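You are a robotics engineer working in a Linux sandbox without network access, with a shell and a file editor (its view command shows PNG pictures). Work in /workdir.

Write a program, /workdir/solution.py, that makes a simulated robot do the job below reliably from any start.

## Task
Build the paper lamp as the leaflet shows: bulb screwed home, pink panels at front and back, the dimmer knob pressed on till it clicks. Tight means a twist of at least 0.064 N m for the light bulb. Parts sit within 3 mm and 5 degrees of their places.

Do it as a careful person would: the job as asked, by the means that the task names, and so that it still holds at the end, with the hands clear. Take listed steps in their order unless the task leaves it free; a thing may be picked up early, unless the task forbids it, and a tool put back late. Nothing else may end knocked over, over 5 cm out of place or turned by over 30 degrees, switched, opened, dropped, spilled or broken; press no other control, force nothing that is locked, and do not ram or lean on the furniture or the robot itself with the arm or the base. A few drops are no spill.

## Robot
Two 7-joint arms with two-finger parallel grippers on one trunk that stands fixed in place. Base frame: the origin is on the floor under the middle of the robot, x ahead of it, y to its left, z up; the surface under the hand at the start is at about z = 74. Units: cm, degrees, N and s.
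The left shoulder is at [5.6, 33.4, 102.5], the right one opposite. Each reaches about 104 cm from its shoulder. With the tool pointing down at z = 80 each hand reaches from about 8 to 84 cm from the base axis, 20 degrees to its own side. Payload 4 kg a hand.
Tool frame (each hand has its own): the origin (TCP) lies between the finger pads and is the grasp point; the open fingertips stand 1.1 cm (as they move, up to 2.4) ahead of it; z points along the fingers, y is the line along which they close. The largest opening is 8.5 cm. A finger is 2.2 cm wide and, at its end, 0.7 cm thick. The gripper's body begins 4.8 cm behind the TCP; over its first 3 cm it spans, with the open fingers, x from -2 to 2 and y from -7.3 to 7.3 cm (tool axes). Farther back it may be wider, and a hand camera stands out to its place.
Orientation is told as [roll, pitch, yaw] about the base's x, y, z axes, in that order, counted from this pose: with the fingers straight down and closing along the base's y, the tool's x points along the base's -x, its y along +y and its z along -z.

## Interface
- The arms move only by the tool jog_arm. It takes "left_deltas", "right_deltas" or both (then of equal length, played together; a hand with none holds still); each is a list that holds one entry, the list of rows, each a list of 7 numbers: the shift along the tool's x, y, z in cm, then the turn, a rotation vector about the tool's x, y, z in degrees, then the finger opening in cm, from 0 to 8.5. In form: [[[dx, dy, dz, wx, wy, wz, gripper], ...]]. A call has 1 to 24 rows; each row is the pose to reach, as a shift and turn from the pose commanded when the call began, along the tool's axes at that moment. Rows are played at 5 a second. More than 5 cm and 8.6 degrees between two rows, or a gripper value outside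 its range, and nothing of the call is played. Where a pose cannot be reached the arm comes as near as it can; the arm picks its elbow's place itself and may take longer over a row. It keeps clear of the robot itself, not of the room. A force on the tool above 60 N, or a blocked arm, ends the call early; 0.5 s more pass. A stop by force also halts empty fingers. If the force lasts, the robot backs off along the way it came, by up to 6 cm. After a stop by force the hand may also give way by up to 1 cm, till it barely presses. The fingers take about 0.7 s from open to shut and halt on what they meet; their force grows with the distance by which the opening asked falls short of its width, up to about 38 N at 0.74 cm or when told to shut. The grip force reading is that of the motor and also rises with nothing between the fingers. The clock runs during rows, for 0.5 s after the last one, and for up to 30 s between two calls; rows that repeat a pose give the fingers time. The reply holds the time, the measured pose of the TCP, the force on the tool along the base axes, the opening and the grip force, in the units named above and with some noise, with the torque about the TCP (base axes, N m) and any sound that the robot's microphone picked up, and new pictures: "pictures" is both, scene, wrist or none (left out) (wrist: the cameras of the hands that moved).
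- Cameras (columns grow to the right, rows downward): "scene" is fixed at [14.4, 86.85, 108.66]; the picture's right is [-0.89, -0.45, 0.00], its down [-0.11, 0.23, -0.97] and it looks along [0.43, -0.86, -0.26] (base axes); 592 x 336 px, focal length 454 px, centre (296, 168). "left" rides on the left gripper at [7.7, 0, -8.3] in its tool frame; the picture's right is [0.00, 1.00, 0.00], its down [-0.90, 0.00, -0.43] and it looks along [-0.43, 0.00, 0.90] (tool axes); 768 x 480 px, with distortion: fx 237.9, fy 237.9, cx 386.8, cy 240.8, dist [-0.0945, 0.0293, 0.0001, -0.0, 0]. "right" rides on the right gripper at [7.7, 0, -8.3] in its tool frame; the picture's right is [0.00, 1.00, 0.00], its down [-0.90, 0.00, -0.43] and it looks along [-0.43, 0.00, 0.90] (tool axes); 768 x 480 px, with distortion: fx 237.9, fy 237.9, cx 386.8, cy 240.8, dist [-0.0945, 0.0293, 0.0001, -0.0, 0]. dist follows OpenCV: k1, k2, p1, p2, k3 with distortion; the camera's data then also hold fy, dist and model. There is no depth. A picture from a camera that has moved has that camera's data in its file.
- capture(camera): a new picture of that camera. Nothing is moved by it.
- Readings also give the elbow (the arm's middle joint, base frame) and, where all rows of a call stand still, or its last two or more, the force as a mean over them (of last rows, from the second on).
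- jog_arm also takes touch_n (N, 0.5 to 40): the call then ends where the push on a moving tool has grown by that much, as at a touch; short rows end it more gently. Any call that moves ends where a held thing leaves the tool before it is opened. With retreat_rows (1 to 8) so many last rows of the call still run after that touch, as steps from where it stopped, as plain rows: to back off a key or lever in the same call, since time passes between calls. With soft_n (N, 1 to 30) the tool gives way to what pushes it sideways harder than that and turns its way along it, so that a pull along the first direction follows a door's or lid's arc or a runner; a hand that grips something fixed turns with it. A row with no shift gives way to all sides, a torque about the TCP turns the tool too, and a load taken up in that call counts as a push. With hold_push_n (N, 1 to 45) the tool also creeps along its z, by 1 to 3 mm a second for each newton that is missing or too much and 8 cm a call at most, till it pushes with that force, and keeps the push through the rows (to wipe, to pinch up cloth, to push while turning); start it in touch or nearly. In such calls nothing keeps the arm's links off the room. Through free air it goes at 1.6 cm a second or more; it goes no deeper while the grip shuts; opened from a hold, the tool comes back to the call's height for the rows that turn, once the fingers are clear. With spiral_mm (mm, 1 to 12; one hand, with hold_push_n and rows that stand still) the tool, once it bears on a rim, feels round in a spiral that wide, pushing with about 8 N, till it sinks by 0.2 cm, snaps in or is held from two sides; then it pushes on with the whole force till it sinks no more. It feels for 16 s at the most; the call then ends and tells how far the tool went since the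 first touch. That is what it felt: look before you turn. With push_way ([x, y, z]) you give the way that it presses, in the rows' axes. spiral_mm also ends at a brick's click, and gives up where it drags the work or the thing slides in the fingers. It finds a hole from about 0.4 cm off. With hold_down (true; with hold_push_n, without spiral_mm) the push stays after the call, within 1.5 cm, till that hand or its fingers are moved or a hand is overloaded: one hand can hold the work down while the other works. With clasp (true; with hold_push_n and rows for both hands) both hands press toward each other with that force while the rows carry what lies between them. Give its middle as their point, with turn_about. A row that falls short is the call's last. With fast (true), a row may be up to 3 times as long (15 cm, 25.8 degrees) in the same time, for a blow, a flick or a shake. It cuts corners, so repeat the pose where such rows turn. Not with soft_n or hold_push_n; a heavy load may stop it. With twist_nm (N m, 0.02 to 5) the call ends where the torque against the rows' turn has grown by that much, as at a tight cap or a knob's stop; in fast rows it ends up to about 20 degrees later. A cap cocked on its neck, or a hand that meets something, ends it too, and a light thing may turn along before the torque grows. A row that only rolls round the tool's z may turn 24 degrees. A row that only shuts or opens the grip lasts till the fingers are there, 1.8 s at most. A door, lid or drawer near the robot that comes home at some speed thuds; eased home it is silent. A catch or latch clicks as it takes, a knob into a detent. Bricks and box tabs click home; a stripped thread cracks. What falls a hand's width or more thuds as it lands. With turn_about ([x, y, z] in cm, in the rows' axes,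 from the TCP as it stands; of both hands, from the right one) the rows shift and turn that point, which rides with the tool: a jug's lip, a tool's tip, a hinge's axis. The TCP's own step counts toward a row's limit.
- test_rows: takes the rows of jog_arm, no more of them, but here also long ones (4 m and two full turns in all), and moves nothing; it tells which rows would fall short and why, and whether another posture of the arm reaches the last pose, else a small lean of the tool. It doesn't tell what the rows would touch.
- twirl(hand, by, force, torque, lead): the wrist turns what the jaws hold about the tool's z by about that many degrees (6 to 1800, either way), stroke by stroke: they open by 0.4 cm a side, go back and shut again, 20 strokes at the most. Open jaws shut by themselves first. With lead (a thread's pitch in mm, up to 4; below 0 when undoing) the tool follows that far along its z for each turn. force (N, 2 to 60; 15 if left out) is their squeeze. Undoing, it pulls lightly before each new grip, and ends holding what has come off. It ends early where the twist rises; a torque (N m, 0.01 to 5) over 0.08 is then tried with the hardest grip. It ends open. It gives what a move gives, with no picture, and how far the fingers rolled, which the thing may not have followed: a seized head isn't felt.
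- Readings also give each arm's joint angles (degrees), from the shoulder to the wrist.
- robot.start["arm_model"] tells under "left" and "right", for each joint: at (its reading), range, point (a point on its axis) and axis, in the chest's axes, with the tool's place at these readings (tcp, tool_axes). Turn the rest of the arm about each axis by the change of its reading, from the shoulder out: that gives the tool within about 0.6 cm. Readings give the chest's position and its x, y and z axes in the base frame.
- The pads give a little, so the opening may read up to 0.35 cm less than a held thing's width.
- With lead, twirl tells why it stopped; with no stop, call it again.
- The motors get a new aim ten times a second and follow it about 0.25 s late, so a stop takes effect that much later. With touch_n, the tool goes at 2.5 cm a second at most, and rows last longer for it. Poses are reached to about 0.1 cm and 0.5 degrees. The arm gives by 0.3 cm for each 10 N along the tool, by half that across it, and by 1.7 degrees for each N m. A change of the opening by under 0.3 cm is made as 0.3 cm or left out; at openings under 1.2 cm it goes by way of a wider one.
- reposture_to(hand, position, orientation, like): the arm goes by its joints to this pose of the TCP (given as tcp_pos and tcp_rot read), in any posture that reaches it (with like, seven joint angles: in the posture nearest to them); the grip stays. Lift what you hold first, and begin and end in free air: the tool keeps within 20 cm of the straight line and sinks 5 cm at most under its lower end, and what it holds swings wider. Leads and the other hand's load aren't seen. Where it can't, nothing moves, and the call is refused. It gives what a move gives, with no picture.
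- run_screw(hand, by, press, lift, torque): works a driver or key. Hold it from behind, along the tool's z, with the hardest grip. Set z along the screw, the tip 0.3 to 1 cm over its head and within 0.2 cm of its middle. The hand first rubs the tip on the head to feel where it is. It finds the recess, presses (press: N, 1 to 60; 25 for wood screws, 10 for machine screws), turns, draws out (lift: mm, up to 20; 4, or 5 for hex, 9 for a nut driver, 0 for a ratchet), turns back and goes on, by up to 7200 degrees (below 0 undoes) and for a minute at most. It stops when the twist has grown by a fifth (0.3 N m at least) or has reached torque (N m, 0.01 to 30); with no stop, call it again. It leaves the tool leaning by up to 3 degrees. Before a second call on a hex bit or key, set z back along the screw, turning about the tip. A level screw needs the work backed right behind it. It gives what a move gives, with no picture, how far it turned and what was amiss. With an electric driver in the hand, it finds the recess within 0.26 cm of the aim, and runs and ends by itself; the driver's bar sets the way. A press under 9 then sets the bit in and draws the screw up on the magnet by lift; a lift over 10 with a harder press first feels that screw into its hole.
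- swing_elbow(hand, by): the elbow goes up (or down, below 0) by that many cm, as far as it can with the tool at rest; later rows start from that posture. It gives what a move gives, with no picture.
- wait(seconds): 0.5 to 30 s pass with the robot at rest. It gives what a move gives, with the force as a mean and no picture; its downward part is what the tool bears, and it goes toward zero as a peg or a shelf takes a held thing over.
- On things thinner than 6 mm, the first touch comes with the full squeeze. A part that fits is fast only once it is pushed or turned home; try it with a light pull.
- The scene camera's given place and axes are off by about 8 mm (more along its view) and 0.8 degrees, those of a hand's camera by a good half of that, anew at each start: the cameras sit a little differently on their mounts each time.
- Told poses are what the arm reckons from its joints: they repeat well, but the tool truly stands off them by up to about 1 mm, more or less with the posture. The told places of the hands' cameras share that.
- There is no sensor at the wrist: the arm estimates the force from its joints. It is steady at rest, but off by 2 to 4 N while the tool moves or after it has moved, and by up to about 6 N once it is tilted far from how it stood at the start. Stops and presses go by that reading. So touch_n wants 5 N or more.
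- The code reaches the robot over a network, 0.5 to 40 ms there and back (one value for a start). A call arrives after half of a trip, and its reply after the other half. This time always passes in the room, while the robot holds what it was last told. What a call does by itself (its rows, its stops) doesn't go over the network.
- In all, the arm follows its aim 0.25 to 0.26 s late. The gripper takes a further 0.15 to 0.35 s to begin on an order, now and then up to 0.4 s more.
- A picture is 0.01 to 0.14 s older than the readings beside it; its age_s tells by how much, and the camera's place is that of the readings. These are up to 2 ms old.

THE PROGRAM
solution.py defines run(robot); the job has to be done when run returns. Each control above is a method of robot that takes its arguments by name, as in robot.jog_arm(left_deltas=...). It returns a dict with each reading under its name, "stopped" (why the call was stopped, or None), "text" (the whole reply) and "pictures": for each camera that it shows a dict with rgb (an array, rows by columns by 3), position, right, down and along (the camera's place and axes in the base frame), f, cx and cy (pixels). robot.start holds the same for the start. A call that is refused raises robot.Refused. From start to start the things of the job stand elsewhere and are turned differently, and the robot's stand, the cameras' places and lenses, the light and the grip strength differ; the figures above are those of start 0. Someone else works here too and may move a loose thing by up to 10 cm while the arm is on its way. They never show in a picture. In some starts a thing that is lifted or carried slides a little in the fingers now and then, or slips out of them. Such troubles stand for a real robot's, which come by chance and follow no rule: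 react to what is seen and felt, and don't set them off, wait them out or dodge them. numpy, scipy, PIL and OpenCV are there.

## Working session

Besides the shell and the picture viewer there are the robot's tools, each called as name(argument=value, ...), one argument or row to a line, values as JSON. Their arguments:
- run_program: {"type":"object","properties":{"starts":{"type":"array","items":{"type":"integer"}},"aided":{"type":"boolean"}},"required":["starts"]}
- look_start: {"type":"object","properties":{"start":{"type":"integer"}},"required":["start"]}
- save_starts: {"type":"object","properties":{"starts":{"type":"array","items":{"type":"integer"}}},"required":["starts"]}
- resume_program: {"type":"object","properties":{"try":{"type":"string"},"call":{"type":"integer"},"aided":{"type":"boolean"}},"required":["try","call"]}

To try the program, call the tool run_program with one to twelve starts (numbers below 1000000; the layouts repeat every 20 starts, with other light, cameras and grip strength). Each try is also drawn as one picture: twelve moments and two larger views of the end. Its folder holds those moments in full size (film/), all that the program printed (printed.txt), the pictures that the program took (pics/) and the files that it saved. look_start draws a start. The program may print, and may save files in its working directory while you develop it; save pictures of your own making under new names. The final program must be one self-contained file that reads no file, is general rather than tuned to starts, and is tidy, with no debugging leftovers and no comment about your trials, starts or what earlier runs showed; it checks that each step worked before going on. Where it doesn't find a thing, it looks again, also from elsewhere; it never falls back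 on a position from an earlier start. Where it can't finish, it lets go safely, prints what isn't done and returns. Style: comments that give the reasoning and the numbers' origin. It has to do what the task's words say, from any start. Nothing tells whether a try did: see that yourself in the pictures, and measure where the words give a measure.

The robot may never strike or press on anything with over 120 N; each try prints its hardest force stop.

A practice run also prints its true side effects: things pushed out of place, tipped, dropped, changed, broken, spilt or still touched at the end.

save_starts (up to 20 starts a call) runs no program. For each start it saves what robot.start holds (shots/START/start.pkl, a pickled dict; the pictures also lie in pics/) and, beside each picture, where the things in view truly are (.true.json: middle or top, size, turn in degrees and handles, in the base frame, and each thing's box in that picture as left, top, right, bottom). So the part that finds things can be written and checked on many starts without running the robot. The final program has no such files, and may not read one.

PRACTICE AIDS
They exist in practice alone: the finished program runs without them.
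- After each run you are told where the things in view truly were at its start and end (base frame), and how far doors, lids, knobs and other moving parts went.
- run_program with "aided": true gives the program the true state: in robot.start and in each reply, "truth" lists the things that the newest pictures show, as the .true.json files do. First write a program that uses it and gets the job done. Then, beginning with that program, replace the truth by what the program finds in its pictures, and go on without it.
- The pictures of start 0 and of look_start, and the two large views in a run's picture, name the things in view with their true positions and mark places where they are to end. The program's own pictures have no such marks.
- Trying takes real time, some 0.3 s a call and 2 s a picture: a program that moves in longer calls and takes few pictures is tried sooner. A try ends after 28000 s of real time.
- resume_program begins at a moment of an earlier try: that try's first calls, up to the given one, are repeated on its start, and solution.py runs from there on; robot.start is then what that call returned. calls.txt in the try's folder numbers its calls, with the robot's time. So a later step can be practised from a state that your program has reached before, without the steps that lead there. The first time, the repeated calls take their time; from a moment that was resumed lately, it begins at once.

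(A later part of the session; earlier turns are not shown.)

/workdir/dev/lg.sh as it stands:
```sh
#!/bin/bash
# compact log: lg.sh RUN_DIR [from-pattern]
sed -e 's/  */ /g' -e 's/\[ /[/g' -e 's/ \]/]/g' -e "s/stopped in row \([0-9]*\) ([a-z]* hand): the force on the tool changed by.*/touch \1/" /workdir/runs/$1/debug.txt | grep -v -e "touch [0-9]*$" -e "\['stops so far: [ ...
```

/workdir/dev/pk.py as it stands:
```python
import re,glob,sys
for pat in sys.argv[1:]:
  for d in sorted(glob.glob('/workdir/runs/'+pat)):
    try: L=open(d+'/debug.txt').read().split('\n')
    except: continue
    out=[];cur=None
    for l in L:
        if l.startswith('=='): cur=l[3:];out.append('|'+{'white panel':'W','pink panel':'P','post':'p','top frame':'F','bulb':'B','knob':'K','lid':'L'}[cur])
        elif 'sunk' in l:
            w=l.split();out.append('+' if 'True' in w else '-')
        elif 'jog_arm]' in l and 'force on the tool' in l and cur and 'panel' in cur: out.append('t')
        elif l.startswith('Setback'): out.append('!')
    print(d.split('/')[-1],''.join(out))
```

run_program(
  starts=[161,164,168,175,176,177,178,187,183,180,182,185],
  aided=true,
)

```text
start 161: the program ran to its end; ended at 1021 s after 823 calls; force stops 0; side effects: none; picture: runs/024_start161/film.png
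truly, at the start (base frame, cm): grooved post middle [59.3, 33.3, 83.2], turned -80.0 degrees; grooved post middle [60.1, 28.2, 83.2], turned -80.0 degrees; grooved post middle [61.0, 23.0, 83.2], turned -80.0 degrees; grooved post middle [61.9, 17.9, 83.2], turned -80.0 degrees; pink lamp panel middle [60.0, -29.8, 81.5], turned -30.0 degrees; white lamp panel middle [57.5, -34.1, 81.5], turned -30.0 degrees; pink lamp panel middle [55.1, -38.1, 81.5], turned -30.0 degrees; white lamp panel middle [52.6, -42.4, 81.5], turned -30.0 degrees; top frame middle [33.9, 19.9, 74.6], turned -72.0 degrees; lamp lid middle [40.4, 38.8, 75.6], turned 24.0 degrees; light bulb middle [50.1, 9.1, 75.4], turned -134.0 degrees; dimmer knob middle [33.4, -18.1, 74.8], turned 54.0 degrees; lamp plinth middle [45.9, -5.0, 76.2], turned -90.0 degrees; lamp leaflet middle [80.3, -1.2, 87.3], turned -95.0 degrees; post holder middle [61.0, 22.9, 75.1], turned -80.0 degrees; panel holder middle [56.3, -36.1, 75.3], turned -120.0 degrees
truly, at the end (base frame, cm): grooved post middle [42.7, 0.2, 83.6], turned -90.0 degrees; grooved post middle [42.8, -10.2, 83.6], turned 0.0 degrees; grooved post middle [53.1, 0.3, 83.6], turned 0.0 degrees; grooved post middle [53.2, -10.1, 83.6], turned 0.0 degrees; pink lamp panel middle [42.7, -5.0, 83.5], turned 90.0 degrees; white lamp panel middle [48.0, -10.1, 83.5], turned 0.0 degrees; white lamp panel middle [47.9, 0.3, 83.5], turned 0.0 degrees; top frame middle [48.0, -5.0, 91.2], turned 0.0 degrees; lamp lid middle [48.0, -5.0, 92.8], turned 180.0 degrees; dimmer knob middle [38.8, -5.0, 77.5], turned -35.0 degrees; panel holder middle [56.3, -36.2, 75.3], turned -120.0 degrees; post holder middle [61.0, 22.9, 75.1], turned -80.0 degrees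; lamp plinth middle [46.0, -5.0, 76.2], turned -90.0 degrees
The lamp is built.
calls 823 pictures 152 real 1093 cpu 64

start 164: the program ran to its end; ended at 1025 s after 810 calls; force stops 0; side effects: none; picture: runs/024_start164/film.png
truly, at the start (base frame, cm): grooved post middle [67.4, 28.9, 83.2], turned -89.0 degrees; grooved post middle [67.5, 23.7, 83.2], turned -89.0 degrees; grooved post middle [67.7, 18.5, 83.2], turned -89.0 degrees; grooved post middle [67.8, 13.3, 83.2], turned -89.0 degrees; pink lamp panel middle [60.9, -20.6, 81.5], turned -6.0 degrees; white lamp panel middle [60.4, -25.6, 81.5], turned -6.0 degrees; pink lamp panel middle [59.9, -30.1, 81.5], turned -6.0 degrees; white lamp panel middle [59.3, -35.1, 81.5], turned -6.0 degrees; top frame middle [41.1, 13.8, 74.6], turned -12.0 degrees; lamp lid middle [45.6, 36.8, 75.6], turned -148.0 degrees; light bulb middle [56.5, 10.1, 75.4], turned -171.0 degrees; dimmer knob middle [47.7, -20.6, 74.8], turned -152.0 degrees; lamp plinth middle [50.9, -5.0, 76.2], turned -90.0 degrees; post holder middle [67.7, 18.4, 75.1], turned -89.0 degrees; panel holder middle [60.1, -27.9, 75.3], turned -96.0 degrees
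truly, at the end (base frame, cm): grooved post middle [47.7, 0.3, 83.6], turned -90.0 degrees; grooved post middle [47.6, -10.1, 83.6], turned 0.0 degrees; grooved post middle [58.1, 0.3, 83.6], turned -1.0 degrees; grooved post middle [58.1, -10.1, 83.6], turned 179.0 degrees; pink lamp panel middle [47.6, -4.8, 83.5], turned 89.0 degrees; white lamp panel middle [52.8, -10.1, 83.5], turned 0.0 degrees; top frame middle [52.9, -4.9, 91.2], turned 89.0 degrees; lamp lid middle [52.9, -4.9, 92.7], turned -90.0 degrees; dimmer knob middle [43.7, -4.8, 77.5], turned 163.0 degrees; panel holder middle [60.1, -27.9, 75.3], turned -95.0 degrees; post holder middle [67.7, 18.4, 75.1], turned -89.0 degrees; lamp plinth middle [50.9, -4.9, 76.2], turned -90.0 degrees
The lamp is built.
calls 810 pictures 148 real 1107 cpu 79

start 168: the program ran to its end; ended at 1096 s after 912 calls; force stops 0; side effects: none; picture: runs/024_start168/film.png
truly, at the start (base frame, cm): grooved post middle [56.1, 33.4, 83.2], turned -79.0 degrees; grooved post middle [57.1, 28.3, 83.2], turned -79.0 degrees; grooved post middle [58.2, 23.2, 83.2], turned -79.0 degrees; grooved post middle [59.2, 18.1, 83.2], turned -79.0 degrees; pink lamp panel middle [57.5, -22.0, 81.5], turned 7.0 degrees; white lamp panel middle [58.1, -26.9, 81.5], turned 7.0 degrees; pink lamp panel middle [58.7, -31.5, 81.5], turned 7.0 degrees; white lamp panel middle [59.4, -36.4, 81.5], turned 7.0 degrees; top frame middle [31.4, 24.0, 74.6], turned -24.0 degrees; lamp lid middle [32.0, 40.9, 75.6], turned -57.0 degrees; light bulb middle [46.1, 16.3, 75.4], turned -131.0 degrees; dimmer knob middle [38.8, -17.9, 74.8], turned -170.0 degrees; lamp plinth middle [45.9, 0.0, 76.2], turned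 -90.0 degrees; post holder middle [58.2, 23.1, 75.1], turned -79.0 degrees
truly, at the end (base frame, cm): grooved post middle [42.7, 5.4, 83.6], turned -90.0 degrees; grooved post middle [42.9, -5.0, 83.6], turned 1.0 degrees; grooved post middle [53.1, 5.5, 83.6], turned 1.0 degrees; grooved post middle [53.3, -4.9, 83.6], turned 1.0 degrees; pink lamp panel middle [42.8, 0.2, 83.5], turned 91.0 degrees; white lamp panel middle [48.1, -4.9, 83.5], turned 1.0 degrees; top frame middle [48.0, 0.2, 91.2], turned -179.0 degrees; lamp lid middle [48.0, 0.2, 92.8], turned 91.0 degrees; dimmer knob middle [38.8, 0.1, 77.5], turned 103.0 degrees; panel holder middle [58.4, -29.2, 75.3], turned -82.0 degrees; post holder middle [58.2, 23.1, 75.1], turned -79.0 degrees
The lamp is built.
calls 912 pictures 172 real 1189 cpu 72

start 175: the program ran to its end; ended at 938 s after 764 calls; force stops 0; side effects: none; picture: runs/024_start175/film.png
truly, at the start (base frame, cm): grooved post middle [62.8, 40.3, 83.2], turned -97.0 degrees; grooved post middle [62.2, 35.1, 83.2], turned -97.0 degrees; grooved post middle [61.6, 30.0, 83.2], turned -97.0 degrees; grooved post middle [61.0, 24.8, 83.2], turned -97.0 degrees; pink lamp panel middle [56.0, -16.1, 81.5], turned -4.0 degrees; white lamp panel middle [55.6, -21.1, 81.5], turned -4.0 degrees; pink lamp panel middle [55.3, -25.7, 81.5], turned -4.0 degrees; white lamp panel middle [54.9, -30.6, 81.5], turned -4.0 degrees; top frame middle [38.0, 18.8, 74.6], turned 7.0 degrees; lamp lid middle [31.9, 40.1, 75.6], turned 36.0 degrees; light bulb middle [49.3, 17.2, 75.4], turned 140.0 degrees; dimmer knob middle [34.5, -13.7, 74.8], turned 174.0 degrees; lamp plinth middle [45.9, 0.0, 76.2],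 turned -90.0 degrees; post holder middle [61.6, 29.9, 75.1], turned -97.0 degrees; panel holder middle [55.4, -23.4, 75.3], turned -94.0 degrees
truly, at the end (base frame, cm): grooved post middle [42.8, 5.2, 83.6], turned -90.0 degrees; grooved post middle [42.7, -5.2, 83.6], turned 1.0 degrees; grooved post middle [53.2, 5.1, 83.6], turned 0.0 degrees; grooved post middle [53.1, -5.3, 83.6], turned -1.0 degrees; pink lamp panel middle [42.7, 0.0, 83.5], turned 90.0 degrees; white lamp panel middle [47.9, -5.3, 83.5], turned 0.0 degrees; white lamp panel middle [48.0, 5.1, 83.5], turned -1.0 degrees; top frame middle [47.9, -0.1, 91.2], turned 90.0 degrees; lamp lid middle [47.9, -0.1, 92.7], turned -180.0 degrees; dimmer knob middle [38.7, 0.0, 77.5], turned -95.0 degrees; panel holder middle [55.4, -23.6, 75.3], turned -94.0 degrees; post holder middle [61.6, 29.9, 75.1], turned -97.0 degrees; lamp leaflet middle [76.4, -13.4, 87.3], turned -93.0 degrees
The lamp is built.
calls 764 pictures 139 real 1023 cpu 68

start 176: the program ran to its end; ended at 871 s after 710 calls; force stops 0; side effects: none; picture: runs/024_start176/film.png
truly, at the start (base frame, cm): grooved post middle [68.0, 24.8, 83.2], turned -94.0 degrees; grooved post middle [67.6, 19.6, 83.2], turned -94.0 degrees; grooved post middle [67.3, 14.4, 83.2], turned -94.0 degrees; grooved post middle [66.9, 9.2, 83.2], turned -94.0 degrees; pink lamp panel middle [60.7, -20.6, 81.5], turned -3.0 degrees; white lamp panel middle [60.4, -25.6, 81.5], turned -3.0 degrees; pink lamp panel middle [60.1, -30.1, 81.5], turned -3.0 degrees; white lamp panel middle [59.8, -35.1, 81.5], turned -3.0 degrees; top frame middle [41.1, 21.6, 74.6], turned -156.0 degrees; lamp lid middle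 [48.7, 43.4, 75.6], turned 157.0 degrees; light bulb middle [56.8, 13.9, 75.4], turned -40.0 degrees; dimmer knob middle [33.9, -14.4, 74.8], turned 146.0 degrees; lamp plinth middle [50.9, 0.0, 76.2], turned -90.0 degrees; post holder middle [67.3, 14.3, 75.1], turned -94.0 degrees; panel holder middle [60.2, -27.9, 75.3], turned -93.0 degrees; lamp leaflet middle [85.0, 4.6, 87.3], turned -84.0 degrees
truly, at the end (base frame, cm): grooved post middle [47.8, 5.2, 83.6], turned -91.0 degrees; grooved post middle [47.6, -5.2, 83.6], turned -1.0 degrees; grooved post middle [58.2, 5.1, 83.6], turned -1.0 degrees; grooved post middle [58.0, -5.3, 83.6], turned 179.0 degrees; white lamp panel middle [52.8, -5.2, 83.5], turned -1.0 degrees; top frame middle [52.9, -0.1, 91.2], turned -91.0 degrees; lamp lid middle [53.0, -0.1, 92.8], turned 179.0 degrees; dimmer knob middle [43.7, 0.1, 77.5], turned -122.0 degrees; panel holder middle [60.2, -28.0, 75.3], turned -93.0 degrees; post holder middle [67.3, 14.3, 75.1], turned -94.0 degrees
The lamp is built.
calls 710 pictures 128 real 937 cpu 52

start 177: the program ran to its end; ended at 900 s after 710 calls; force stops 0; side effects: none; picture: runs/024_start177/film.png
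truly, at the start (base frame, cm): grooved post middle [56.6, 30.7, 83.2], turned -85.0 degrees; grooved post middle [57.0, 25.5, 83.2], turned -85.0 degrees; grooved post middle [57.4, 20.3, 83.2], turned -85.0 degrees; grooved post middle [57.8, 15.1, 83.2], turned -85.0 degrees; pink lamp panel middle [60.2, -26.1, 81.5], turned 8.0 degrees; white lamp panel middle [60.9, -31.0, 81.5], turned 8.0 degrees; pink lamp panel middle [61.5, -35.6, 81.5], turned 8.0 degrees; white lamp panel middle [62.2, -40.5, 81.5], turned 8.0 degrees; top frame middle [37.9, 10.2, 74.6], turned -103.0 degrees; lamp lid middle [70.2, 17.5, 75.6], turned 130.0 degrees; light bulb middle [53.2, 2.1, 75.4], turned -45.0 degrees; dimmer knob middle [35.6, -27.4, 74.8], turned 62.0 degrees; post holder middle [57.4, 20.2, 75.1], turned -85.0 degrees; lamp plinth middle [50.9, -10.0, 76.2], turned -90.0 degrees; panel holder middle [61.2, -33.3, 75.3], turned -82.0 degrees; lamp leaflet middle [83.8, -18.3, 87.3], turned -94.0 degrees
truly, at the end (base frame, cm): grooved post middle [47.6, -4.8, 83.6], turned -90.0 degrees; grooved post middle [47.6, -15.2, 83.6], turned 180.0 degrees; grooved post middle [58.0, -4.8, 83.6], turned 0.0 degrees; grooved post middle [58.0, -15.2, 83.6], turned 180.0 degrees; pink lamp panel middle [47.6, -10.1, 83.5], turned 90.0 degrees; white lamp panel middle [52.8, -15.2, 83.5], turned 0.0 degrees; top frame middle [52.8, -10.0, 91.2], turned 90.0 degrees; lamp lid middle [52.8, -10.1, 92.7], turned 90.0 degrees; dimmer knob middle [43.6, -10.0, 77.5], turned -31.0 degrees; panel holder middle [61.2, -33.3, 75.3], turned -83.0 degrees; post holder middle [57.4, 20.2, 75.1], turned -85.0 degrees; lamp plinth middle [50.8, -10.0, 76.2], turned -90.0 degrees
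The lamp is built.
calls 710 pictures 128 real 960 cpu 55

start 178: the program ran to its end; ended at 873 s after 716 calls; force stops 0; side effects: none; picture: runs/024_start178/film.png
truly, at the start (base frame, cm): grooved post middle [65.8, 35.2, 83.2], turned -82.0 degrees; grooved post middle [66.6, 30.0, 83.2], turned -82.0 degrees; grooved post middle [67.3, 24.9, 83.2], turned -82.0 degrees; grooved post middle [68.1, 19.7, 83.2], turned -82.0 degrees; pink lamp panel middle [61.6, -19.6, 81.5], turned 15.0 degrees; white lamp panel middle [62.9, -24.4, 81.5], turned 15.0 degrees; pink lamp panel middle [64.1, -28.8, 81.5], turned 15.0 degrees; white lamp panel middle [65.4, -33.7, 81.5], turned 15.0 degrees; top frame middle [46.8, 22.3, 74.6], turned -144.0 degrees; lamp lid middle [41.2, 43.1, 75.6], turned -136.0 degrees; light bulb middle [59.3, 20.7, 75.4], turned 126.0 degrees; dimmer knob middle [42.0, -13.9, 74.8], turned 17.0 degrees; lamp plinth middle [55.9, 0.0, 76.2], turned -90.0 degrees; post holder middle [67.3, 24.8, 75.1], turned -82.0 degrees; panel holder middle [63.5, -26.6, 75.3], turned -75.0 degrees
truly, at the end (base frame, cm): grooved post middle [52.6, 5.1, 83.6], turned -90.0 degrees; grooved post middle [52.6, -5.4, 83.6], turned 0.0 degrees; grooved post middle [63.0, 5.0, 83.6], turned 0.0 degrees; grooved post middle [63.0, -5.4, 83.6], turned 0.0 degrees; pink lamp panel middle [52.7, -0.2, 83.5], turned 90.0 degrees; white lamp panel middle [57.9, -5.4, 83.5], turned 0.0 degrees; top frame middle [57.8, -0.2, 91.2], turned -90.0 degrees; lamp lid middle [57.9, -0.2, 92.8], turned 90.0 degrees; dimmer knob middle [48.6, -0.1, 77.5], turned -73.0 degrees; panel holder middle [63.5, -26.7, 75.3], turned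 -74.0 degrees; post holder middle [67.3, 24.8, 75.1], turned -82.0 degrees
The lamp is built.
calls 716 pictures 132 real 964 cpu 52

start 187: the program ran to its end; ended at 1042 s after 849 calls; force stops 0; side effects: none; picture: runs/024_start187/film.png
truly, at the start (base frame, cm): grooved post middle [60.6, 33.0, 83.2], turned -89.0 degrees; grooved post middle [60.7, 27.8, 83.2], turned -89.0 degrees; grooved post middle [60.7, 22.6, 83.2], turned -89.0 degrees; grooved post middle [60.8, 17.4, 83.2], turned -89.0 degrees; pink lamp panel middle [50.3, -24.1, 81.5], turned 15.0 degrees; white lamp panel middle [51.6, -28.9, 81.5], turned 15.0 degrees; pink lamp panel middle [52.9, -33.3, 81.5], turned 15.0 degrees; white lamp panel middle [54.2, -38.1, 81.5], turned 15.0 degrees; top frame middle [40.5, 20.9, 74.6], turned 168.0 degrees; lamp lid middle [40.5, 40.4, 75.6], turned 10.0 degrees; light bulb middle [51.9, 20.3, 75.4], turned -145.0 degrees; dimmer knob middle [39.9, -19.6, 74.8], turned -92.0 degrees; lamp plinth middle [50.9, 0.0, 76.2], turned -90.0 degrees; panel holder middle [52.2, -31.1, 75.3], turned -75.0 degrees; post holder middle [60.7, 22.5, 75.1], turned -89.0 degrees; lamp leaflet middle [83.8, -3.4, 87.3], turned -91.0 degrees
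truly, at the end (base frame, cm): grooved post middle [47.7, 5.2, 83.6], turned -90.0 degrees; grooved post middle [47.7, -5.2, 83.6], turned 0.0 degrees; grooved post middle [58.1, 5.2, 83.6], turned 0.0 degrees; grooved post middle [58.1, -5.2, 83.6], turned 0.0 degrees; pink lamp panel middle [47.7, 0.0, 83.5], turned 90.0 degrees; white lamp panel middle [52.9, -5.2, 83.5], turned 0.0 degrees; top frame middle [52.9, 0.0, 91.2], turned -180.0 degrees; lamp lid middle [52.9, -0.1, 92.7], turned -180.0 degrees; dimmer knob middle [43.7, 0.0, 77.5], turned 176.0 degrees; panel holder middle [52.2, -31.0, 75.3], turned -75.0 degrees; post holder middle [60.7, 22.5, 75.1], turned -89.0 degrees
Setback: the top frame is not where it was.
The lamp is built.
calls 849 pictures 155 real 1120 cpu 78

start 183: the program ran to its end; ended at 883 s after 694 calls; force stops 0; side effects: none; picture: runs/024_start183/film.png
truly, at the start (base frame, cm): grooved post middle [67.1, 26.2, 83.2], turned -88.0 degrees; grooved post middle [67.2, 21.0, 83.2], turned -88.0 degrees; grooved post middle [67.4, 15.8, 83.2], turned -88.0 degrees; grooved post middle [67.6, 10.6, 83.2], turned -88.0 degrees; pink lamp panel middle [65.1, -31.8, 81.5], turned -24.0 degrees; white lamp panel middle [63.1, -36.3, 81.5], turned -24.0 degrees; pink lamp panel middle [61.2, -40.5, 81.5], turned -24.0 degrees; white lamp panel middle [59.2, -45.1, 81.5], turned -24.0 degrees; top frame middle [40.2, 11.0, 74.6], turned 5.0 degrees; lamp lid middle [54.4, 29.5, 75.6], turned -153.0 degrees; light bulb middle [67.8, 5.0, 77.7], turned -88.0 degrees; dimmer knob middle [38.6, -26.6, 74.8], turned -23.0 degrees; lamp plinth middle [50.9, -10.0, 76.2], turned -90.0 degrees;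 post holder middle [67.4, 15.7, 75.1], turned -88.0 degrees; panel holder middle [62.1, -38.4, 75.3], turned -114.0 degrees
truly, at the end (base frame, cm): grooved post middle [47.7, -4.8, 83.6], turned -90.0 degrees; grooved post middle [47.7, -15.2, 83.6], turned 0.0 degrees; grooved post middle [58.1, -4.9, 83.6], turned 0.0 degrees; grooved post middle [58.1, -15.3, 83.6], turned 180.0 degrees; pink lamp panel middle [47.7, -10.0, 83.5], turned 90.0 degrees; white lamp panel middle [52.9, -15.3, 83.5], turned -1.0 degrees; white lamp panel middle [52.9, -4.8, 83.5], turned 0.0 degrees; top frame middle [52.9, -10.1, 91.2], turned 0.0 degrees; lamp lid middle [52.9, -10.1, 92.8], turned 90.0 degrees; dimmer knob middle [43.7, -10.0, 77.5], turned -114.0 degrees; panel holder middle [62.0, -38.5, 75.3], turned -115.0 degrees; lamp plinth middle [50.9, -10.1, 76.2], turned -90.0 degrees; post holder middle [67.4, 15.7, 75.1], turned -88.0 degrees
The lamp is built.
calls 694 pictures 128 real 947 cpu 52

start 180: the program ran to its end; ended at 1004 s after 811 calls; force stops 0; side effects: none; picture: runs/024_start180/film.png
truly, at the start (base frame, cm): grooved post middle [70.1, 30.5, 83.2], turned -92.0 degrees; grooved post middle [69.9, 25.3, 83.2], turned -92.0 degrees; grooved post middle [69.7, 20.1, 83.2], turned -92.0 degrees; grooved post middle [69.5, 14.9, 83.2], turned -92.0 degrees; pink lamp panel middle [64.8, -29.5, 81.5], turned -7.0 degrees; white lamp panel middle [64.2, -34.5, 81.5], turned -7.0 degrees; pink lamp panel middle [63.6, -39.0, 81.5], turned -7.0 degrees; white lamp panel middle [62.9, -44.0, 81.5], turned -7.0 degrees; top frame middle [44.3, 16.4, 74.6], turned 113.0 degrees; lamp lid middle [45.6, 38.5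, 75.6], turned -13.0 degrees; light bulb middle [57.0, 11.5, 75.4], turned -174.0 degrees; dimmer knob middle [61.0, -22.2, 74.8], turned -132.0 degrees; lamp plinth middle [55.9, -5.0, 76.2], turned -90.0 degrees; post holder middle [69.7, 20.0, 75.1], turned -92.0 degrees; panel holder middle [63.9, -36.8, 75.3], turned -97.0 degrees
truly, at the end (base frame, cm): grooved post middle [52.7, 0.3, 83.6], turned -90.0 degrees; grooved post middle [52.6, -10.1, 83.6], turned 0.0 degrees; grooved post middle [63.1, 0.2, 83.6], turned 0.0 degrees; grooved post middle [63.1, -10.1, 83.6], turned -180.0 degrees; white lamp panel middle [57.8, -10.2, 83.5], turned 0.0 degrees; pink lamp panel middle [52.7, -4.9, 83.5], turned 89.0 degrees; top frame middle [57.9, -5.0, 91.2], turned 180.0 degrees; lamp lid middle [57.9, -5.0, 92.8], turned 179.0 degrees; dimmer knob middle [48.7, -4.9, 77.5], turned -174.0 degrees; panel holder middle [63.8, -36.9, 75.3], turned -97.0 degrees; post holder middle [69.3, 18.5, 75.1], turned -91.0 degrees; lamp plinth middle [55.9, -4.9, 76.2], turned -90.0 degrees
Setback: the knob is not where it was.
The lamp is built.
calls 811 pictures 145 real 1078 cpu 70

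start 182: the program ran to its end; ended at 882 s after 725 calls; force stops 0; side effects: none; picture: runs/024_start182/film.png
truly, at the start (base frame, cm): grooved post middle [60.0, 27.7, 83.2], turned -91.0 degrees; grooved post middle [59.9, 22.5, 83.2], turned -91.0 degrees; grooved post middle [59.8, 17.3, 83.2], turned -91.0 degrees; grooved post middle [59.7, 12.1, 83.2], turned -91.0 degrees; pink lamp panel middle [58.9, -21.0, 81.5], turned -1.0 degrees; white lamp panel middle [58.8, -26.0, 81.5], turned -1.0 degrees; pink lamp panel middle [58.7, -30.6, 81.5], turned -1.0 degrees; white lamp panel middle [58.6, -35.6, 81.5], turned -1.0 degrees; top frame middle [35.7, 15.5, 74.6], turned -75.0 degrees; lamp lid middle [42.8, 30.1, 75.6], turned 4.0 degrees; light bulb middle [51.6, 7.5, 75.4], turned -38.0 degrees; dimmer knob middle [33.9, -19.2, 74.8], turned -95.0 degrees; lamp plinth middle [45.9, -5.0, 76.2], turned -90.0 degrees; post holder middle [59.8, 17.2, 75.1], turned -91.0 degrees; panel holder middle [58.7, -28.3, 75.3], turned -91.0 degrees; lamp leaflet middle [77.9, -2.3, 87.3], turned -91.0 degrees
truly, at the end (base frame, cm): grooved post middle [42.7, 0.1, 83.6], turned -90.0 degrees; grooved post middle [42.7, -10.3, 83.6], turned 0.0 degrees; grooved post middle [53.1, 0.1, 83.6], turned 0.0 degrees; grooved post middle [53.1, -10.3, 83.6], turned 0.0 degrees; pink lamp panel middle [42.6, -5.1, 83.5], turned 90.0 degrees; white lamp panel middle [47.9, -10.3, 83.5], turned 0.0 degrees; white lamp panel middle [47.9, 0.1, 83.5], turned 0.0 degrees; top frame middle [47.9, -5.1, 91.2], turned 0.0 degrees; lamp lid middle [47.9, -5.1, 92.7], turned 180.0 degrees; dimmer knob middle [38.7, -5.0, 77.5], turned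 -5.0 degrees; panel holder middle [58.7, -28.3, 75.3], turned -91.0 degrees; post holder middle [59.8, 17.2, 75.1], turned -91.0 degrees; lamp plinth middle [45.9, -5.1, 76.2], turned -90.0 degrees
Setback: the knob is not where it was.
The lamp is built.
calls 725 pictures 134 real 956 cpu 56

start 185: the program ran to its end; ended at 879 s after 706 calls; force stops 0; side effects: none; picture: runs/024_start185/film.png
truly, at the start (base frame, cm): grooved post middle [66.8, 27.1, 83.2], turned -94.0 degrees; grooved post middle [66.5, 21.9, 83.2], turned -94.0 degrees; grooved post middle [66.1, 16.8, 83.2], turned -94.0 degrees; grooved post middle [65.8, 11.6, 83.2], turned -94.0 degrees; pink lamp panel middle [53.8, -26.6, 81.5], turned 10.0 degrees; white lamp panel middle [54.7, -31.6, 81.5], turned 10.0 degrees; pink lamp panel middle [55.5, -36.1, 81.5], turned 10.0 degrees; white lamp panel middle [56.4, -41.0, 81.5], turned 10.0 degrees; top frame middle [43.7, 13.7, 74.6], turned -121.0 degrees; lamp lid middle [55.1, 38.9, 75.6], turned -112.0 degrees; light bulb middle [65.4, 6.0, 77.7], turned -94.0 degrees; dimmer knob middle [42.7, -24.1, 74.8], turned 112.0 degrees; lamp plinth middle [50.9, -10.0, 76.2], turned -90.0 degrees; lamp leaflet middle [77.6, -22.0, 87.3], turned -82.0 degrees; panel holder middle [55.1, -33.8, 75.3], turned -80.0 degrees; post holder middle [66.1, 16.7, 75.1], turned -94.0 degrees
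truly, at the end (base frame, cm): grooved post middle [47.6, -4.8, 83.6], turned -90.0 degrees; grooved post middle [47.6, -15.2, 83.6], turned 1.0 degrees; grooved post middle [58.0, -4.8, 83.6], turned 0.0 degrees; grooved post middle [58.0, -15.2, 83.6], turned -180.0 degrees; pink lamp panel middle [47.6, -10.0, 83.5], turned 90.0 degrees; white lamp panel middle [52.9, -15.2, 83.5], turned 0.0 degrees; top frame middle [52.9, -10.0, 91.2], turned -90.0 degrees; lamp lid middle [52.9, -10.0, 92.7], turned 90.0 degrees; dimmer knob middle [43.6, -10.0, 77.5], turned 23.0 degrees; panel holder middle [55.1, -34.0, 75.3], turned -80.0 degrees; lamp plinth middle [50.8, -10.0, 76.2], turned -90.0 degrees; lamp leaflet middle [77.6, -22.0, 87.3], turned -82.0 degrees; post holder middle [66.1, 16.6, 75.1], turned -94.0 degrees
The lamp is built.
calls 706 pictures 128 real 937 cpu 50
```

```bash
cd /workdir && rm -rf tmp/src_v19 && cp -r src tmp/src_v19; python3 dev/pk.py '024_*'; for d in runs/024_*; do echo -n "$d "; grep -c "lay out" $d/debug.txt | tr '\n' ' '; grep -c "  posture" $d/debug.txt| tr '\n' ' '; grep -c "short" $d/debug.txt | tr '\n' ' '; grep -h -o "heard[^']*" $d/debug.txt | sort | uniq -c | tr '\n' ';'; echo; done; W=130 dev/lg.sh 024_start180 | sed -n '1,/== white/p' | grep -e "==" -e near -e plan -e stock -e found -e Setback -e "set down"
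```

```text
024_start161 |B----+|K+|p+|p+|p+|p+|Wt+|Wt+|P+|P+|F+|L+
024_start164 |B---+|K+|p+|p+|p+|p+|Wt+|Wt+|P+|Pt+|F+|L+
024_start168 |B-----------+|K+|p+|p+|p+|p+|Wt+|Wt+|P+|Pt+|F+|L+
024_start175 |B-+|K+|p+|p+|p+|p+|Wt+|Wt+|Pt+|Pt+|F+|L+
024_start176 |B+|K+|p+|p+|p+|p+|Wt+|Wt+|P+|P+|F+|L+
024_start177 |B+|K+|p+|p+|p+|p+|Wt+|Wt+|P+|Pt+|F+|L+
024_start178 |B-+|K+|p+|p+|p+|p+|W+|Wt+|P+|Pt+|F+|L+
024_start180 |B+|K!+|p+|p+|p+|p+|Wt+|Wt+|P+|Pt-t+|F+|L+
024_start182 |B+|K!+|p+|p+|p+|p+|Wt+|Wt+|Pt+|Pt+|F+|L+
024_start183 |B+|K+|p+|p+|p+|p+|Wt+|Wt+|P+|Pt+|F+|L+
024_start185 |B+|K+|p+|p+|p+|p+|W+|Wt+|P+|Pt+|F+|L+
024_start187 |B-+|K+|p+|p+|p+|p+|Wt+|Wt+|Pt-+|Pt+|F!+|L+
runs/024_start161 0 2 0       2 heard: snap;
runs/024_start164 1 2 0       2 heard: snap;
runs/024_start168 0 2 0       2 heard: snap;
runs/024_start175 1 2 0       2 heard: snap;
runs/024_start176 0 2 0       2 heard: snap;
runs/024_start177 0 3 0       2 heard: snap;
runs/024_start178 0 2 0       2 heard: snap;
runs/024_start180 1 3 0       2 heard: snap;
runs/024_start182 0 2 0       2 heard: snap;
runs/024_start183 0 2 0       2 heard: snap;
runs/024_start185 0 2 0       2 heard: snap;
runs/024_start187 1 2 0       2 heard: snap;
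found plinth [57.91 -5.51 76.83 -0.17 -0.11 -0.05]
found post holder [69.71 20.07 76.15 0.13 0.06 -91.69]
found panel rack [63.96 -36.71 76.55 0.01 -0. 83.]
found top frame [43.98 16.69 73.97 0.1 -0.05 23.64]
found lid [45.59 38.52 74.52 0. 0. 76.94]
found bulb [58.16 12.47 75.65 -29.87 73.87 36.88]
found knob [61.03 -22.26 73.91 0. 0. -0.02]
== bulb
 plan NONE 10
 plan left [58.16 12.47 76.9 0. -0. 224.03] [37.37 -6.38 76.91 -0. -0. 134.03] grasp [-1.2 0. 0.3 139.9 -0. 113.3]
 near 1.00 [-0. 0.03 -0.09 1.1 -0.02 -0.23]
 near 1.00 [0.02 0.01 -0.02 0.29 -0.02 -0.06]
 set down [37.37 -6.38 75.66 31.18 73.5 -38.51]
 stock bulb 0.44 [36.53 -5.38 75.33] lean 78 views 6 [((36.5, -5.4, 75.4), 98.0, 78)]
 plan right [37.97 -6.84 76.72 21.36 21.06 -45.4] [56.9 -4.87 82.93 0.43 -47.95 0.51] grasp [-0.9 0. 0.8 0. 132. 0.]
 near 0.82 [0.02 0. -0.02 -0.85 -0. 0.18]
 near 0.84 [0.03 0. 0. -0.21 -0. 0.04]
== knob
 plan right [61.03 -22.26 76.6 0. 0. -120.02] [48.68 -4.96 79.36 0.04 0. -164.83] grasp [0. 0. 2.7 178.5 23.5 -0.]
Setback: the knob is not where it was.
 stock knob 0.97 [55.68 -19.82 74.76] lean 0 views 6 [((55.8, -19.8, 74.8), -127.0, 0)]
 plan right [55.68 -19.82 76.59 -0. -0. -119.28] [48.65 -5. 79.3 -0.04 -0.04 -165.23] grasp [0. 0. 2.7 178.5 23.5 -0.]
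 near 0.95 [0.12 -0.08 -0.01 -0. 0. -0.47]
 near 0.97 [0.01 -0.02 0.01 -0. 0. 0.9]
== post
 plan right [69.52 14.81 89.35 37.98 -1.43 -272.15] [63.12 -9.99 89.81 0.15 -37.95 0.32] grasp [0. 0. 13.3 0. 142. -0.]
 near 0.89 [-0.18 0.04 -0. 0.18 -0.03 0.26]
 near 0.85 [0. -0. -0. 0.05 -0.03 0.01]
== post
 plan left [69.7 20.19 89.34 -0.06 -0.24 88.12] [63.01 0.26 89.73 -0.09 -0.01 180.31] grasp [0. 0. 13.3 -180. 0. 0.]
 near 0.91 [0.05 -0.03 0.07 -0.26 -0.04 -0.3]
 near 0.89 [0.02 0.02 -0.01 -0.04 -0.03 0.02]
== post
 plan left [69.96 25.33 89.39 -0.12 0.06 87.85] [52.63 -10.14 89.83 -0.15 -0.06 179.74] grasp [0. 0. 13.3 -180. 0. 0.]
 near 0.91 [-0.03 -0.03 -0.03 -0.05 0.01 -0.02]
 near 0.90 [0.01 0.02 0.02 0.02 -0.02 0.06]
== post
 plan left [70.14 30.55 89.37 -0.13 0.09 177.9] [52.7 0.34 89.71 -0.17 0.01 179.67] grasp [0. 0. 13.3 -180. 0. 0.]
 near 0.78 [0.04 -0.01 0.05 0.09 -0.01 0.18]
 near 0.80 [-0. 0.03 0.01 0.09 -0.01 -0.1]
== white panel
```

```bash
cd /workdir && for s in 168 161 164; do W=140 dev/lg.sh 024_start$s | sed -n '/== bulb/,/twirl/p' | grep -e plan -e gauge -e peck -e sunk -e check; done;  W=140 dev/lg.sh 024_start168 | sed -n '/== bulb/,/twirl/p' | grep -e look -e lamp | head -16
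```

```text
 plan left [46.36 18.66 76.52 -47.91 2.85 266.6] [48.49 0.33 83.2 -15.09 25.93 30.2] grasp [0.5 0.3 1.1 39. -145.5 10.4]
 gauge 0.92 [0.08 -0.06 0.13 -0.71 -1.76 -0.43] off [0.03 0.01 3.26 1.99 -0.85 0.76]
 gauge 0.92 [-0.01 -0.01 -0.02 -0.19 0.17 -0.12] off [0. 0.01 1.45 -0.18 0.05 -0.17]
 peck [0. 0.01 1.45 -0.18 0.05 -0.17] [1.4, 0.2, -1.0]
 sunk False 0.67 [2.0, 0.7, 1.0]
 gauge 0.91 [-0. -0.03 0.03 -1.78 -0.4 -1.07] off [0.04 0.05 1.46 1.83 0.74 -0.2]
 peck [0. -0.02 1.5 0.26 -0.12 0.21] [2.3, 0.1, 0.2]
 sunk False 0.72 [1.0, 0.6, 0.5]
 gauge 0.90 [-0.01 0.03 -0.02 0.07 0.47 0.01] off [-0.03 0.06 1.49 -0.03 0.26 0.23]
 peck [0.08 -0.01 1.49 -0.03 0.26 -0.27] [0.6, 1.2, -0.5]
 sunk False 0.94 [1.5, 0.7, 1.1]
 gauge 0.92 [0.01 -0.02 -0. 0.23 0.04 0.14] off [0.15 -0.05 1.53 -0.26 0.18 -0.27]
 peck [-0.12 -0.03 1.49 0.29 -0.31 0.28] [1.8, 0.6, -0.2]
 sunk False 0.70 [0.9, 1.3, 0.5]
 gauge 0.90 [0.01 0. -0.01 0.31 -1.34 0.26] off [-0.19 0.02 1.46 0.58 -1.66 0.23]
 peck [-0.03 0.12 1.48 0.04 -0.14 -0.23] [1.5, 0.5, 0.0]
 sunk False 0.88 [2.7, -0.6, -0.3]
 gauge 0.86 [0.1 -0.02 -0. -0.8 -2.83 -0.42] off [-0.18 -0.03 1.21 1.9 -1.89 -1.15]
 peck [-0.01 -0.13 1.37 0.18 0.15 0.14] [0.7, 0.9, 0.0]
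 sunk False 0.72 [1.5, 1.8, 0.2]
 gauge 0.87 [0.06 -0.05 -0. -2.38 -1.83 -1.59] off [-0.04 -0.12 1.48 3.5 -0.3 -0.01]
 peck [0.08 0.1 1.4 0.14 -0.09 0.02] [2.4, 1.0, 0.0]
 sunk False 0.68 [1.7, 0.9, 0.7]
 gauge 0.89 [-0.01 -0.05 -0.01 -1.23 1.13 -1.08] off [0.04 0.08 1.5 0.98 1.71 0.02]
 peck [-0.09 -0.09 1.48 -0.32 0.12 -0.01] [1.9, 1.2, 0.1]
 sunk False 0.89 [1.8, 2.0, 1.4]
 gauge 0.81 [-0.03 0.02 -0.01 -0.03 0.46 -0.1] off [-0.11 -0.07 1.53 -0.49 0.53 0.04]
 peck [-0.08 0.07 1.52 0.01 0.21 0.01] [2.1, 1.9, 0.2]
 sunk False 0.68 [2.0, 0.6, 0.4]
 gauge 0.90 [0.13 -0.06 -0.08 -2.65 -3.27 -1.43] off [-0.08 0.06 1.47 4.49 -1.49 -0.29]
 peck [0.13 -0.11 1.48 -0.34 0.05 0.1] [1.9, 0.7, -0.1]
 sunk False 0.94 [2.3, 1.0, 1.7]
 gauge 0.84 [-0.03 -0.02 0.01 -0.19 1.46 -0.52] off [0.06 -0.08 1.52 -0.7 1.57 0.11]
 peck [0.21 0.02 1.53 0.19 -0.23 -0.21] [2.7, 0.6, -1.2]
 sunk False 0.94 [1.5, 0.7, 0.8]
 gauge 0.86 [0.03 0.1 -0.01 3.3 -0.6 2.81] off [0.17 0.06 1.55 -3.29 -2.86 -0.29]
 peck [-0.24 -0.04 1.52 0.13 0.25 -0.23] [2.0, 1.0, -0.3]
 sunk True 0.09 [4.0, 1.2, 1.8]
 check 0.96 [-0.02 0.01 0.12 0.14 -1.41 -0.01]
 plan left [50.37 11.41 76.56 -47.83 3.99 265.23] [48.52 -4.64 83.22 -15.07 25.94 30.15] grasp [0.5 0.3 1.1 39. -145.5 10.4]
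 gauge 0.93 [-0.02 -0.07 0.16 -2.79 -1.73 -1.62] off [0.16 0.05 3.18 3.77 0.51 0.47]
 gauge 0.93 [0.01 0.02 -0.02 -0.49 -0.12 -0.3] off [-0.02 0.05 1.4 0.38 0.64 0.03]
 peck [-0.03 0. 1.4 -0.02 0.31 0.05] [1.4, -1.9, -0.5]
 sunk False 0.74 [-0.4, 0.4, 0.8]
 gauge 0.88 [0.02 -0.02 0. -0.32 -0.14 -0.19] off [0.02 0. 1.49 0.24 0.09 0.02]
 peck [0.02 0. 1.49 0.24 0.09 0.02] [1.0, -2.0, 1.3]
 sunk False 0.83 [0.9, 0.6, 2.5]
 gauge 0.87 [-0. -0.01 -0. -0.2 -0.36 -0.09] off [-0.11 -0.03 1.42 0.55 0.02 0.02]
 peck [0.09 -0.07 1.46 0.2 -0.05 -0.17] [0.5, -4.4, -0.1]
 sunk False 0.91 [0.4, -4.3, -0.5]
 gauge 0.84 [-0.03 -0.07 -0.02 -0.43 0.86 -0.35] off [0.15 -0.05 1.54 -0.07 1.23 -0.15]
 peck [-0.11 0.02 1.57 0.11 -0.25 0.27] [0.8, -2.5, 0.2]
 sunk False 0.88 [2.0, -2.9, 1.0]
 gauge 0.94 [0.03 0.08 0.02 0.99 -0.74 0.69] off [-0.15 0. 1.51 -0.63 -1.4 0.28]
 peck [0.07 0.1 1.55 -0.01 -0.18 -0.01] [0.7, -1.4, -1.3]
 sunk True 0.06 [1.0, 0.1, 1.6]
 check 0.93 [-0.01 0.01 0.14 -0.58 -1.56 -0.02]
 plan NONE 11
 plan left [57.55 11.22 77.01 0. -0. 46.5] [54.47 11.99 77.03 0. 0.01 181.5] grasp [-1.2 0. 0.3 0. 102. 0.]
 plan left [53.84 11.92 76.91 0.13 -24.99 0.31] [53.49 -4.17 82.94 -46.03 26.26 60.28] grasp [0.5 0.9 0.8 65.3 -113.1 32.5]
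 gauge 0.85 [0.06 -0.05 0.05 -1.46 -2.35 -1.9] off [0.11 -0.06 3.31 3.31 0.98 0.26]
 gauge 0.86 [-0. -0.02 0.02 -0.91 -0.28 -1.27] off [0.01 0.02 1.33 0.81 1.15 0.23]
 peck [0.01 -0.03 1.4 -0.17 -0.1 0.04] [1.3, 0.8, 4.0]
 sunk False 0.90 [0.3, 1.8, 4.3]
 gauge 0.84 [-0.01 -0. -0.02 0.4 1.02 0.45] off [0.02 -0.01 1.53 -1.4 0.32 -0.03]
 peck [0.01 0.01 1.49 0.09 -0.17 -0.09] [0.4, 1.4, 2.8]
 sunk False 0.72 [2.2, 1.8, 3.7]
 gauge 0.86 [0. 0.03 0.01 1.09 -0.5 1.61] off [0.02 0.05 1.48 -0.49 -2.05 -0.03]
 peck [0.14 0.03 1.47 0.06 -0.13 0.07] [1.2, 1.2, 3.6]
 sunk False 0.62 [1.2, 1.9, 3.0]
 gauge 0.83 [0.02 -0.01 -0.01 -0.58 -0.07 -0.82] off [0.13 -0.05 1.58 0.69 0.68 -0.09]
 peck [-0.12 0.01 1.53 -0.34 0.19 0.21] [1.7, 0.8, 4.8]
 sunk True 0.15 [0.8, 0.7, 4.9]
 check 0.83 [0. -0. 0.13 1.6 1.06 -0.04]
 look 14 left call 65 t 85.1 [46.4 18.6 83.6 -47.9 2.8 266.5] q [-24 46 -17 110 -48 49 -37] [39. -56.] elbow 132
 look 15 left call 69 t 88.8 [46.3 18.7 80.1 -48. 2.1 267.3] q [-25 51 -19 111 -49 45 -33] [35. -51.] elbow 129
 look 16 left call 83 t 111.4 [48.6 0.3 86.6 -14.9 26. 30.7] q [1 66 -59 64 24 81 102] [79. 114.] elbow 120
 look 17 right call 85 t 112.5 [42.3 -14.5 93.9 60.7 10.4 -180.4] q [-38 46 -40 111 -39 56 32] [54. 30.] elbow 132
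 lamp 0.82 0.77 [47.94 -0.13 76.58 0.02 -0.07 -0.2]
 look 18 left call 91 t 121.4 [48.6 0.3 86.6 -14.9 26. 30.7] q [1 66 -59 64 24 81 102] [79. 114.] elbow 120
 look 19 right call 93 t 122.4 [41.2 0.2 109.8 0.3 -35.3 -0.] q [18 18 -58 95 52 72 90] [80. 85.] elbow 143
 lamp 0.81 0.97 [47.95 -0.12 76.57 0.04 -0.12 -0.2]
 look 20 left call 97 t 126.3 [48.6 0.3 84.7 -16.6 26.9 29.3] q [0 68 -60 64 24 79 104] [76. 118.] elbow 119
 look 21 right call 99 t 127.4 [41.2 0.2 109.8 0.3 -35.3 -0.] q [18 18 -58 95 52 72 90] [80. 85.] elbow 143
 lamp 0.79 0.96 [47.97 -0.13 76.56 0.03 -0.1 -0.17]
 look 22 left call 105 t 136.3 [48.6 0.3 84.7 -16.6 26.9 29.3] q [0 68 -60 64 24 79 104] [76. 118.] elbow 119
 look 23 right call 107 t 137.3 [42. -14.8 92. 61.3 10.9 -179.9] q [-39 49 -41 111 -37 54 34] [53. 33.] elbow 130
 lamp 0.79 0.73 [47.97 -0.12 76.57 0.05 -0.1 -0.19]
 look 24 left call 113 t 143.6 [48.6 0.4 84.7 -16.6 26.9 29.3] q [0 68 -59 64 24 80 104] [76. 118.] elbow 119
 look 25 right call 115 t 144.7 [42. -14.8 92. 61.3 10.9 -179.9] q [-39 49 -41 111 -37 54 34] [53. 33.] elbow 130
```

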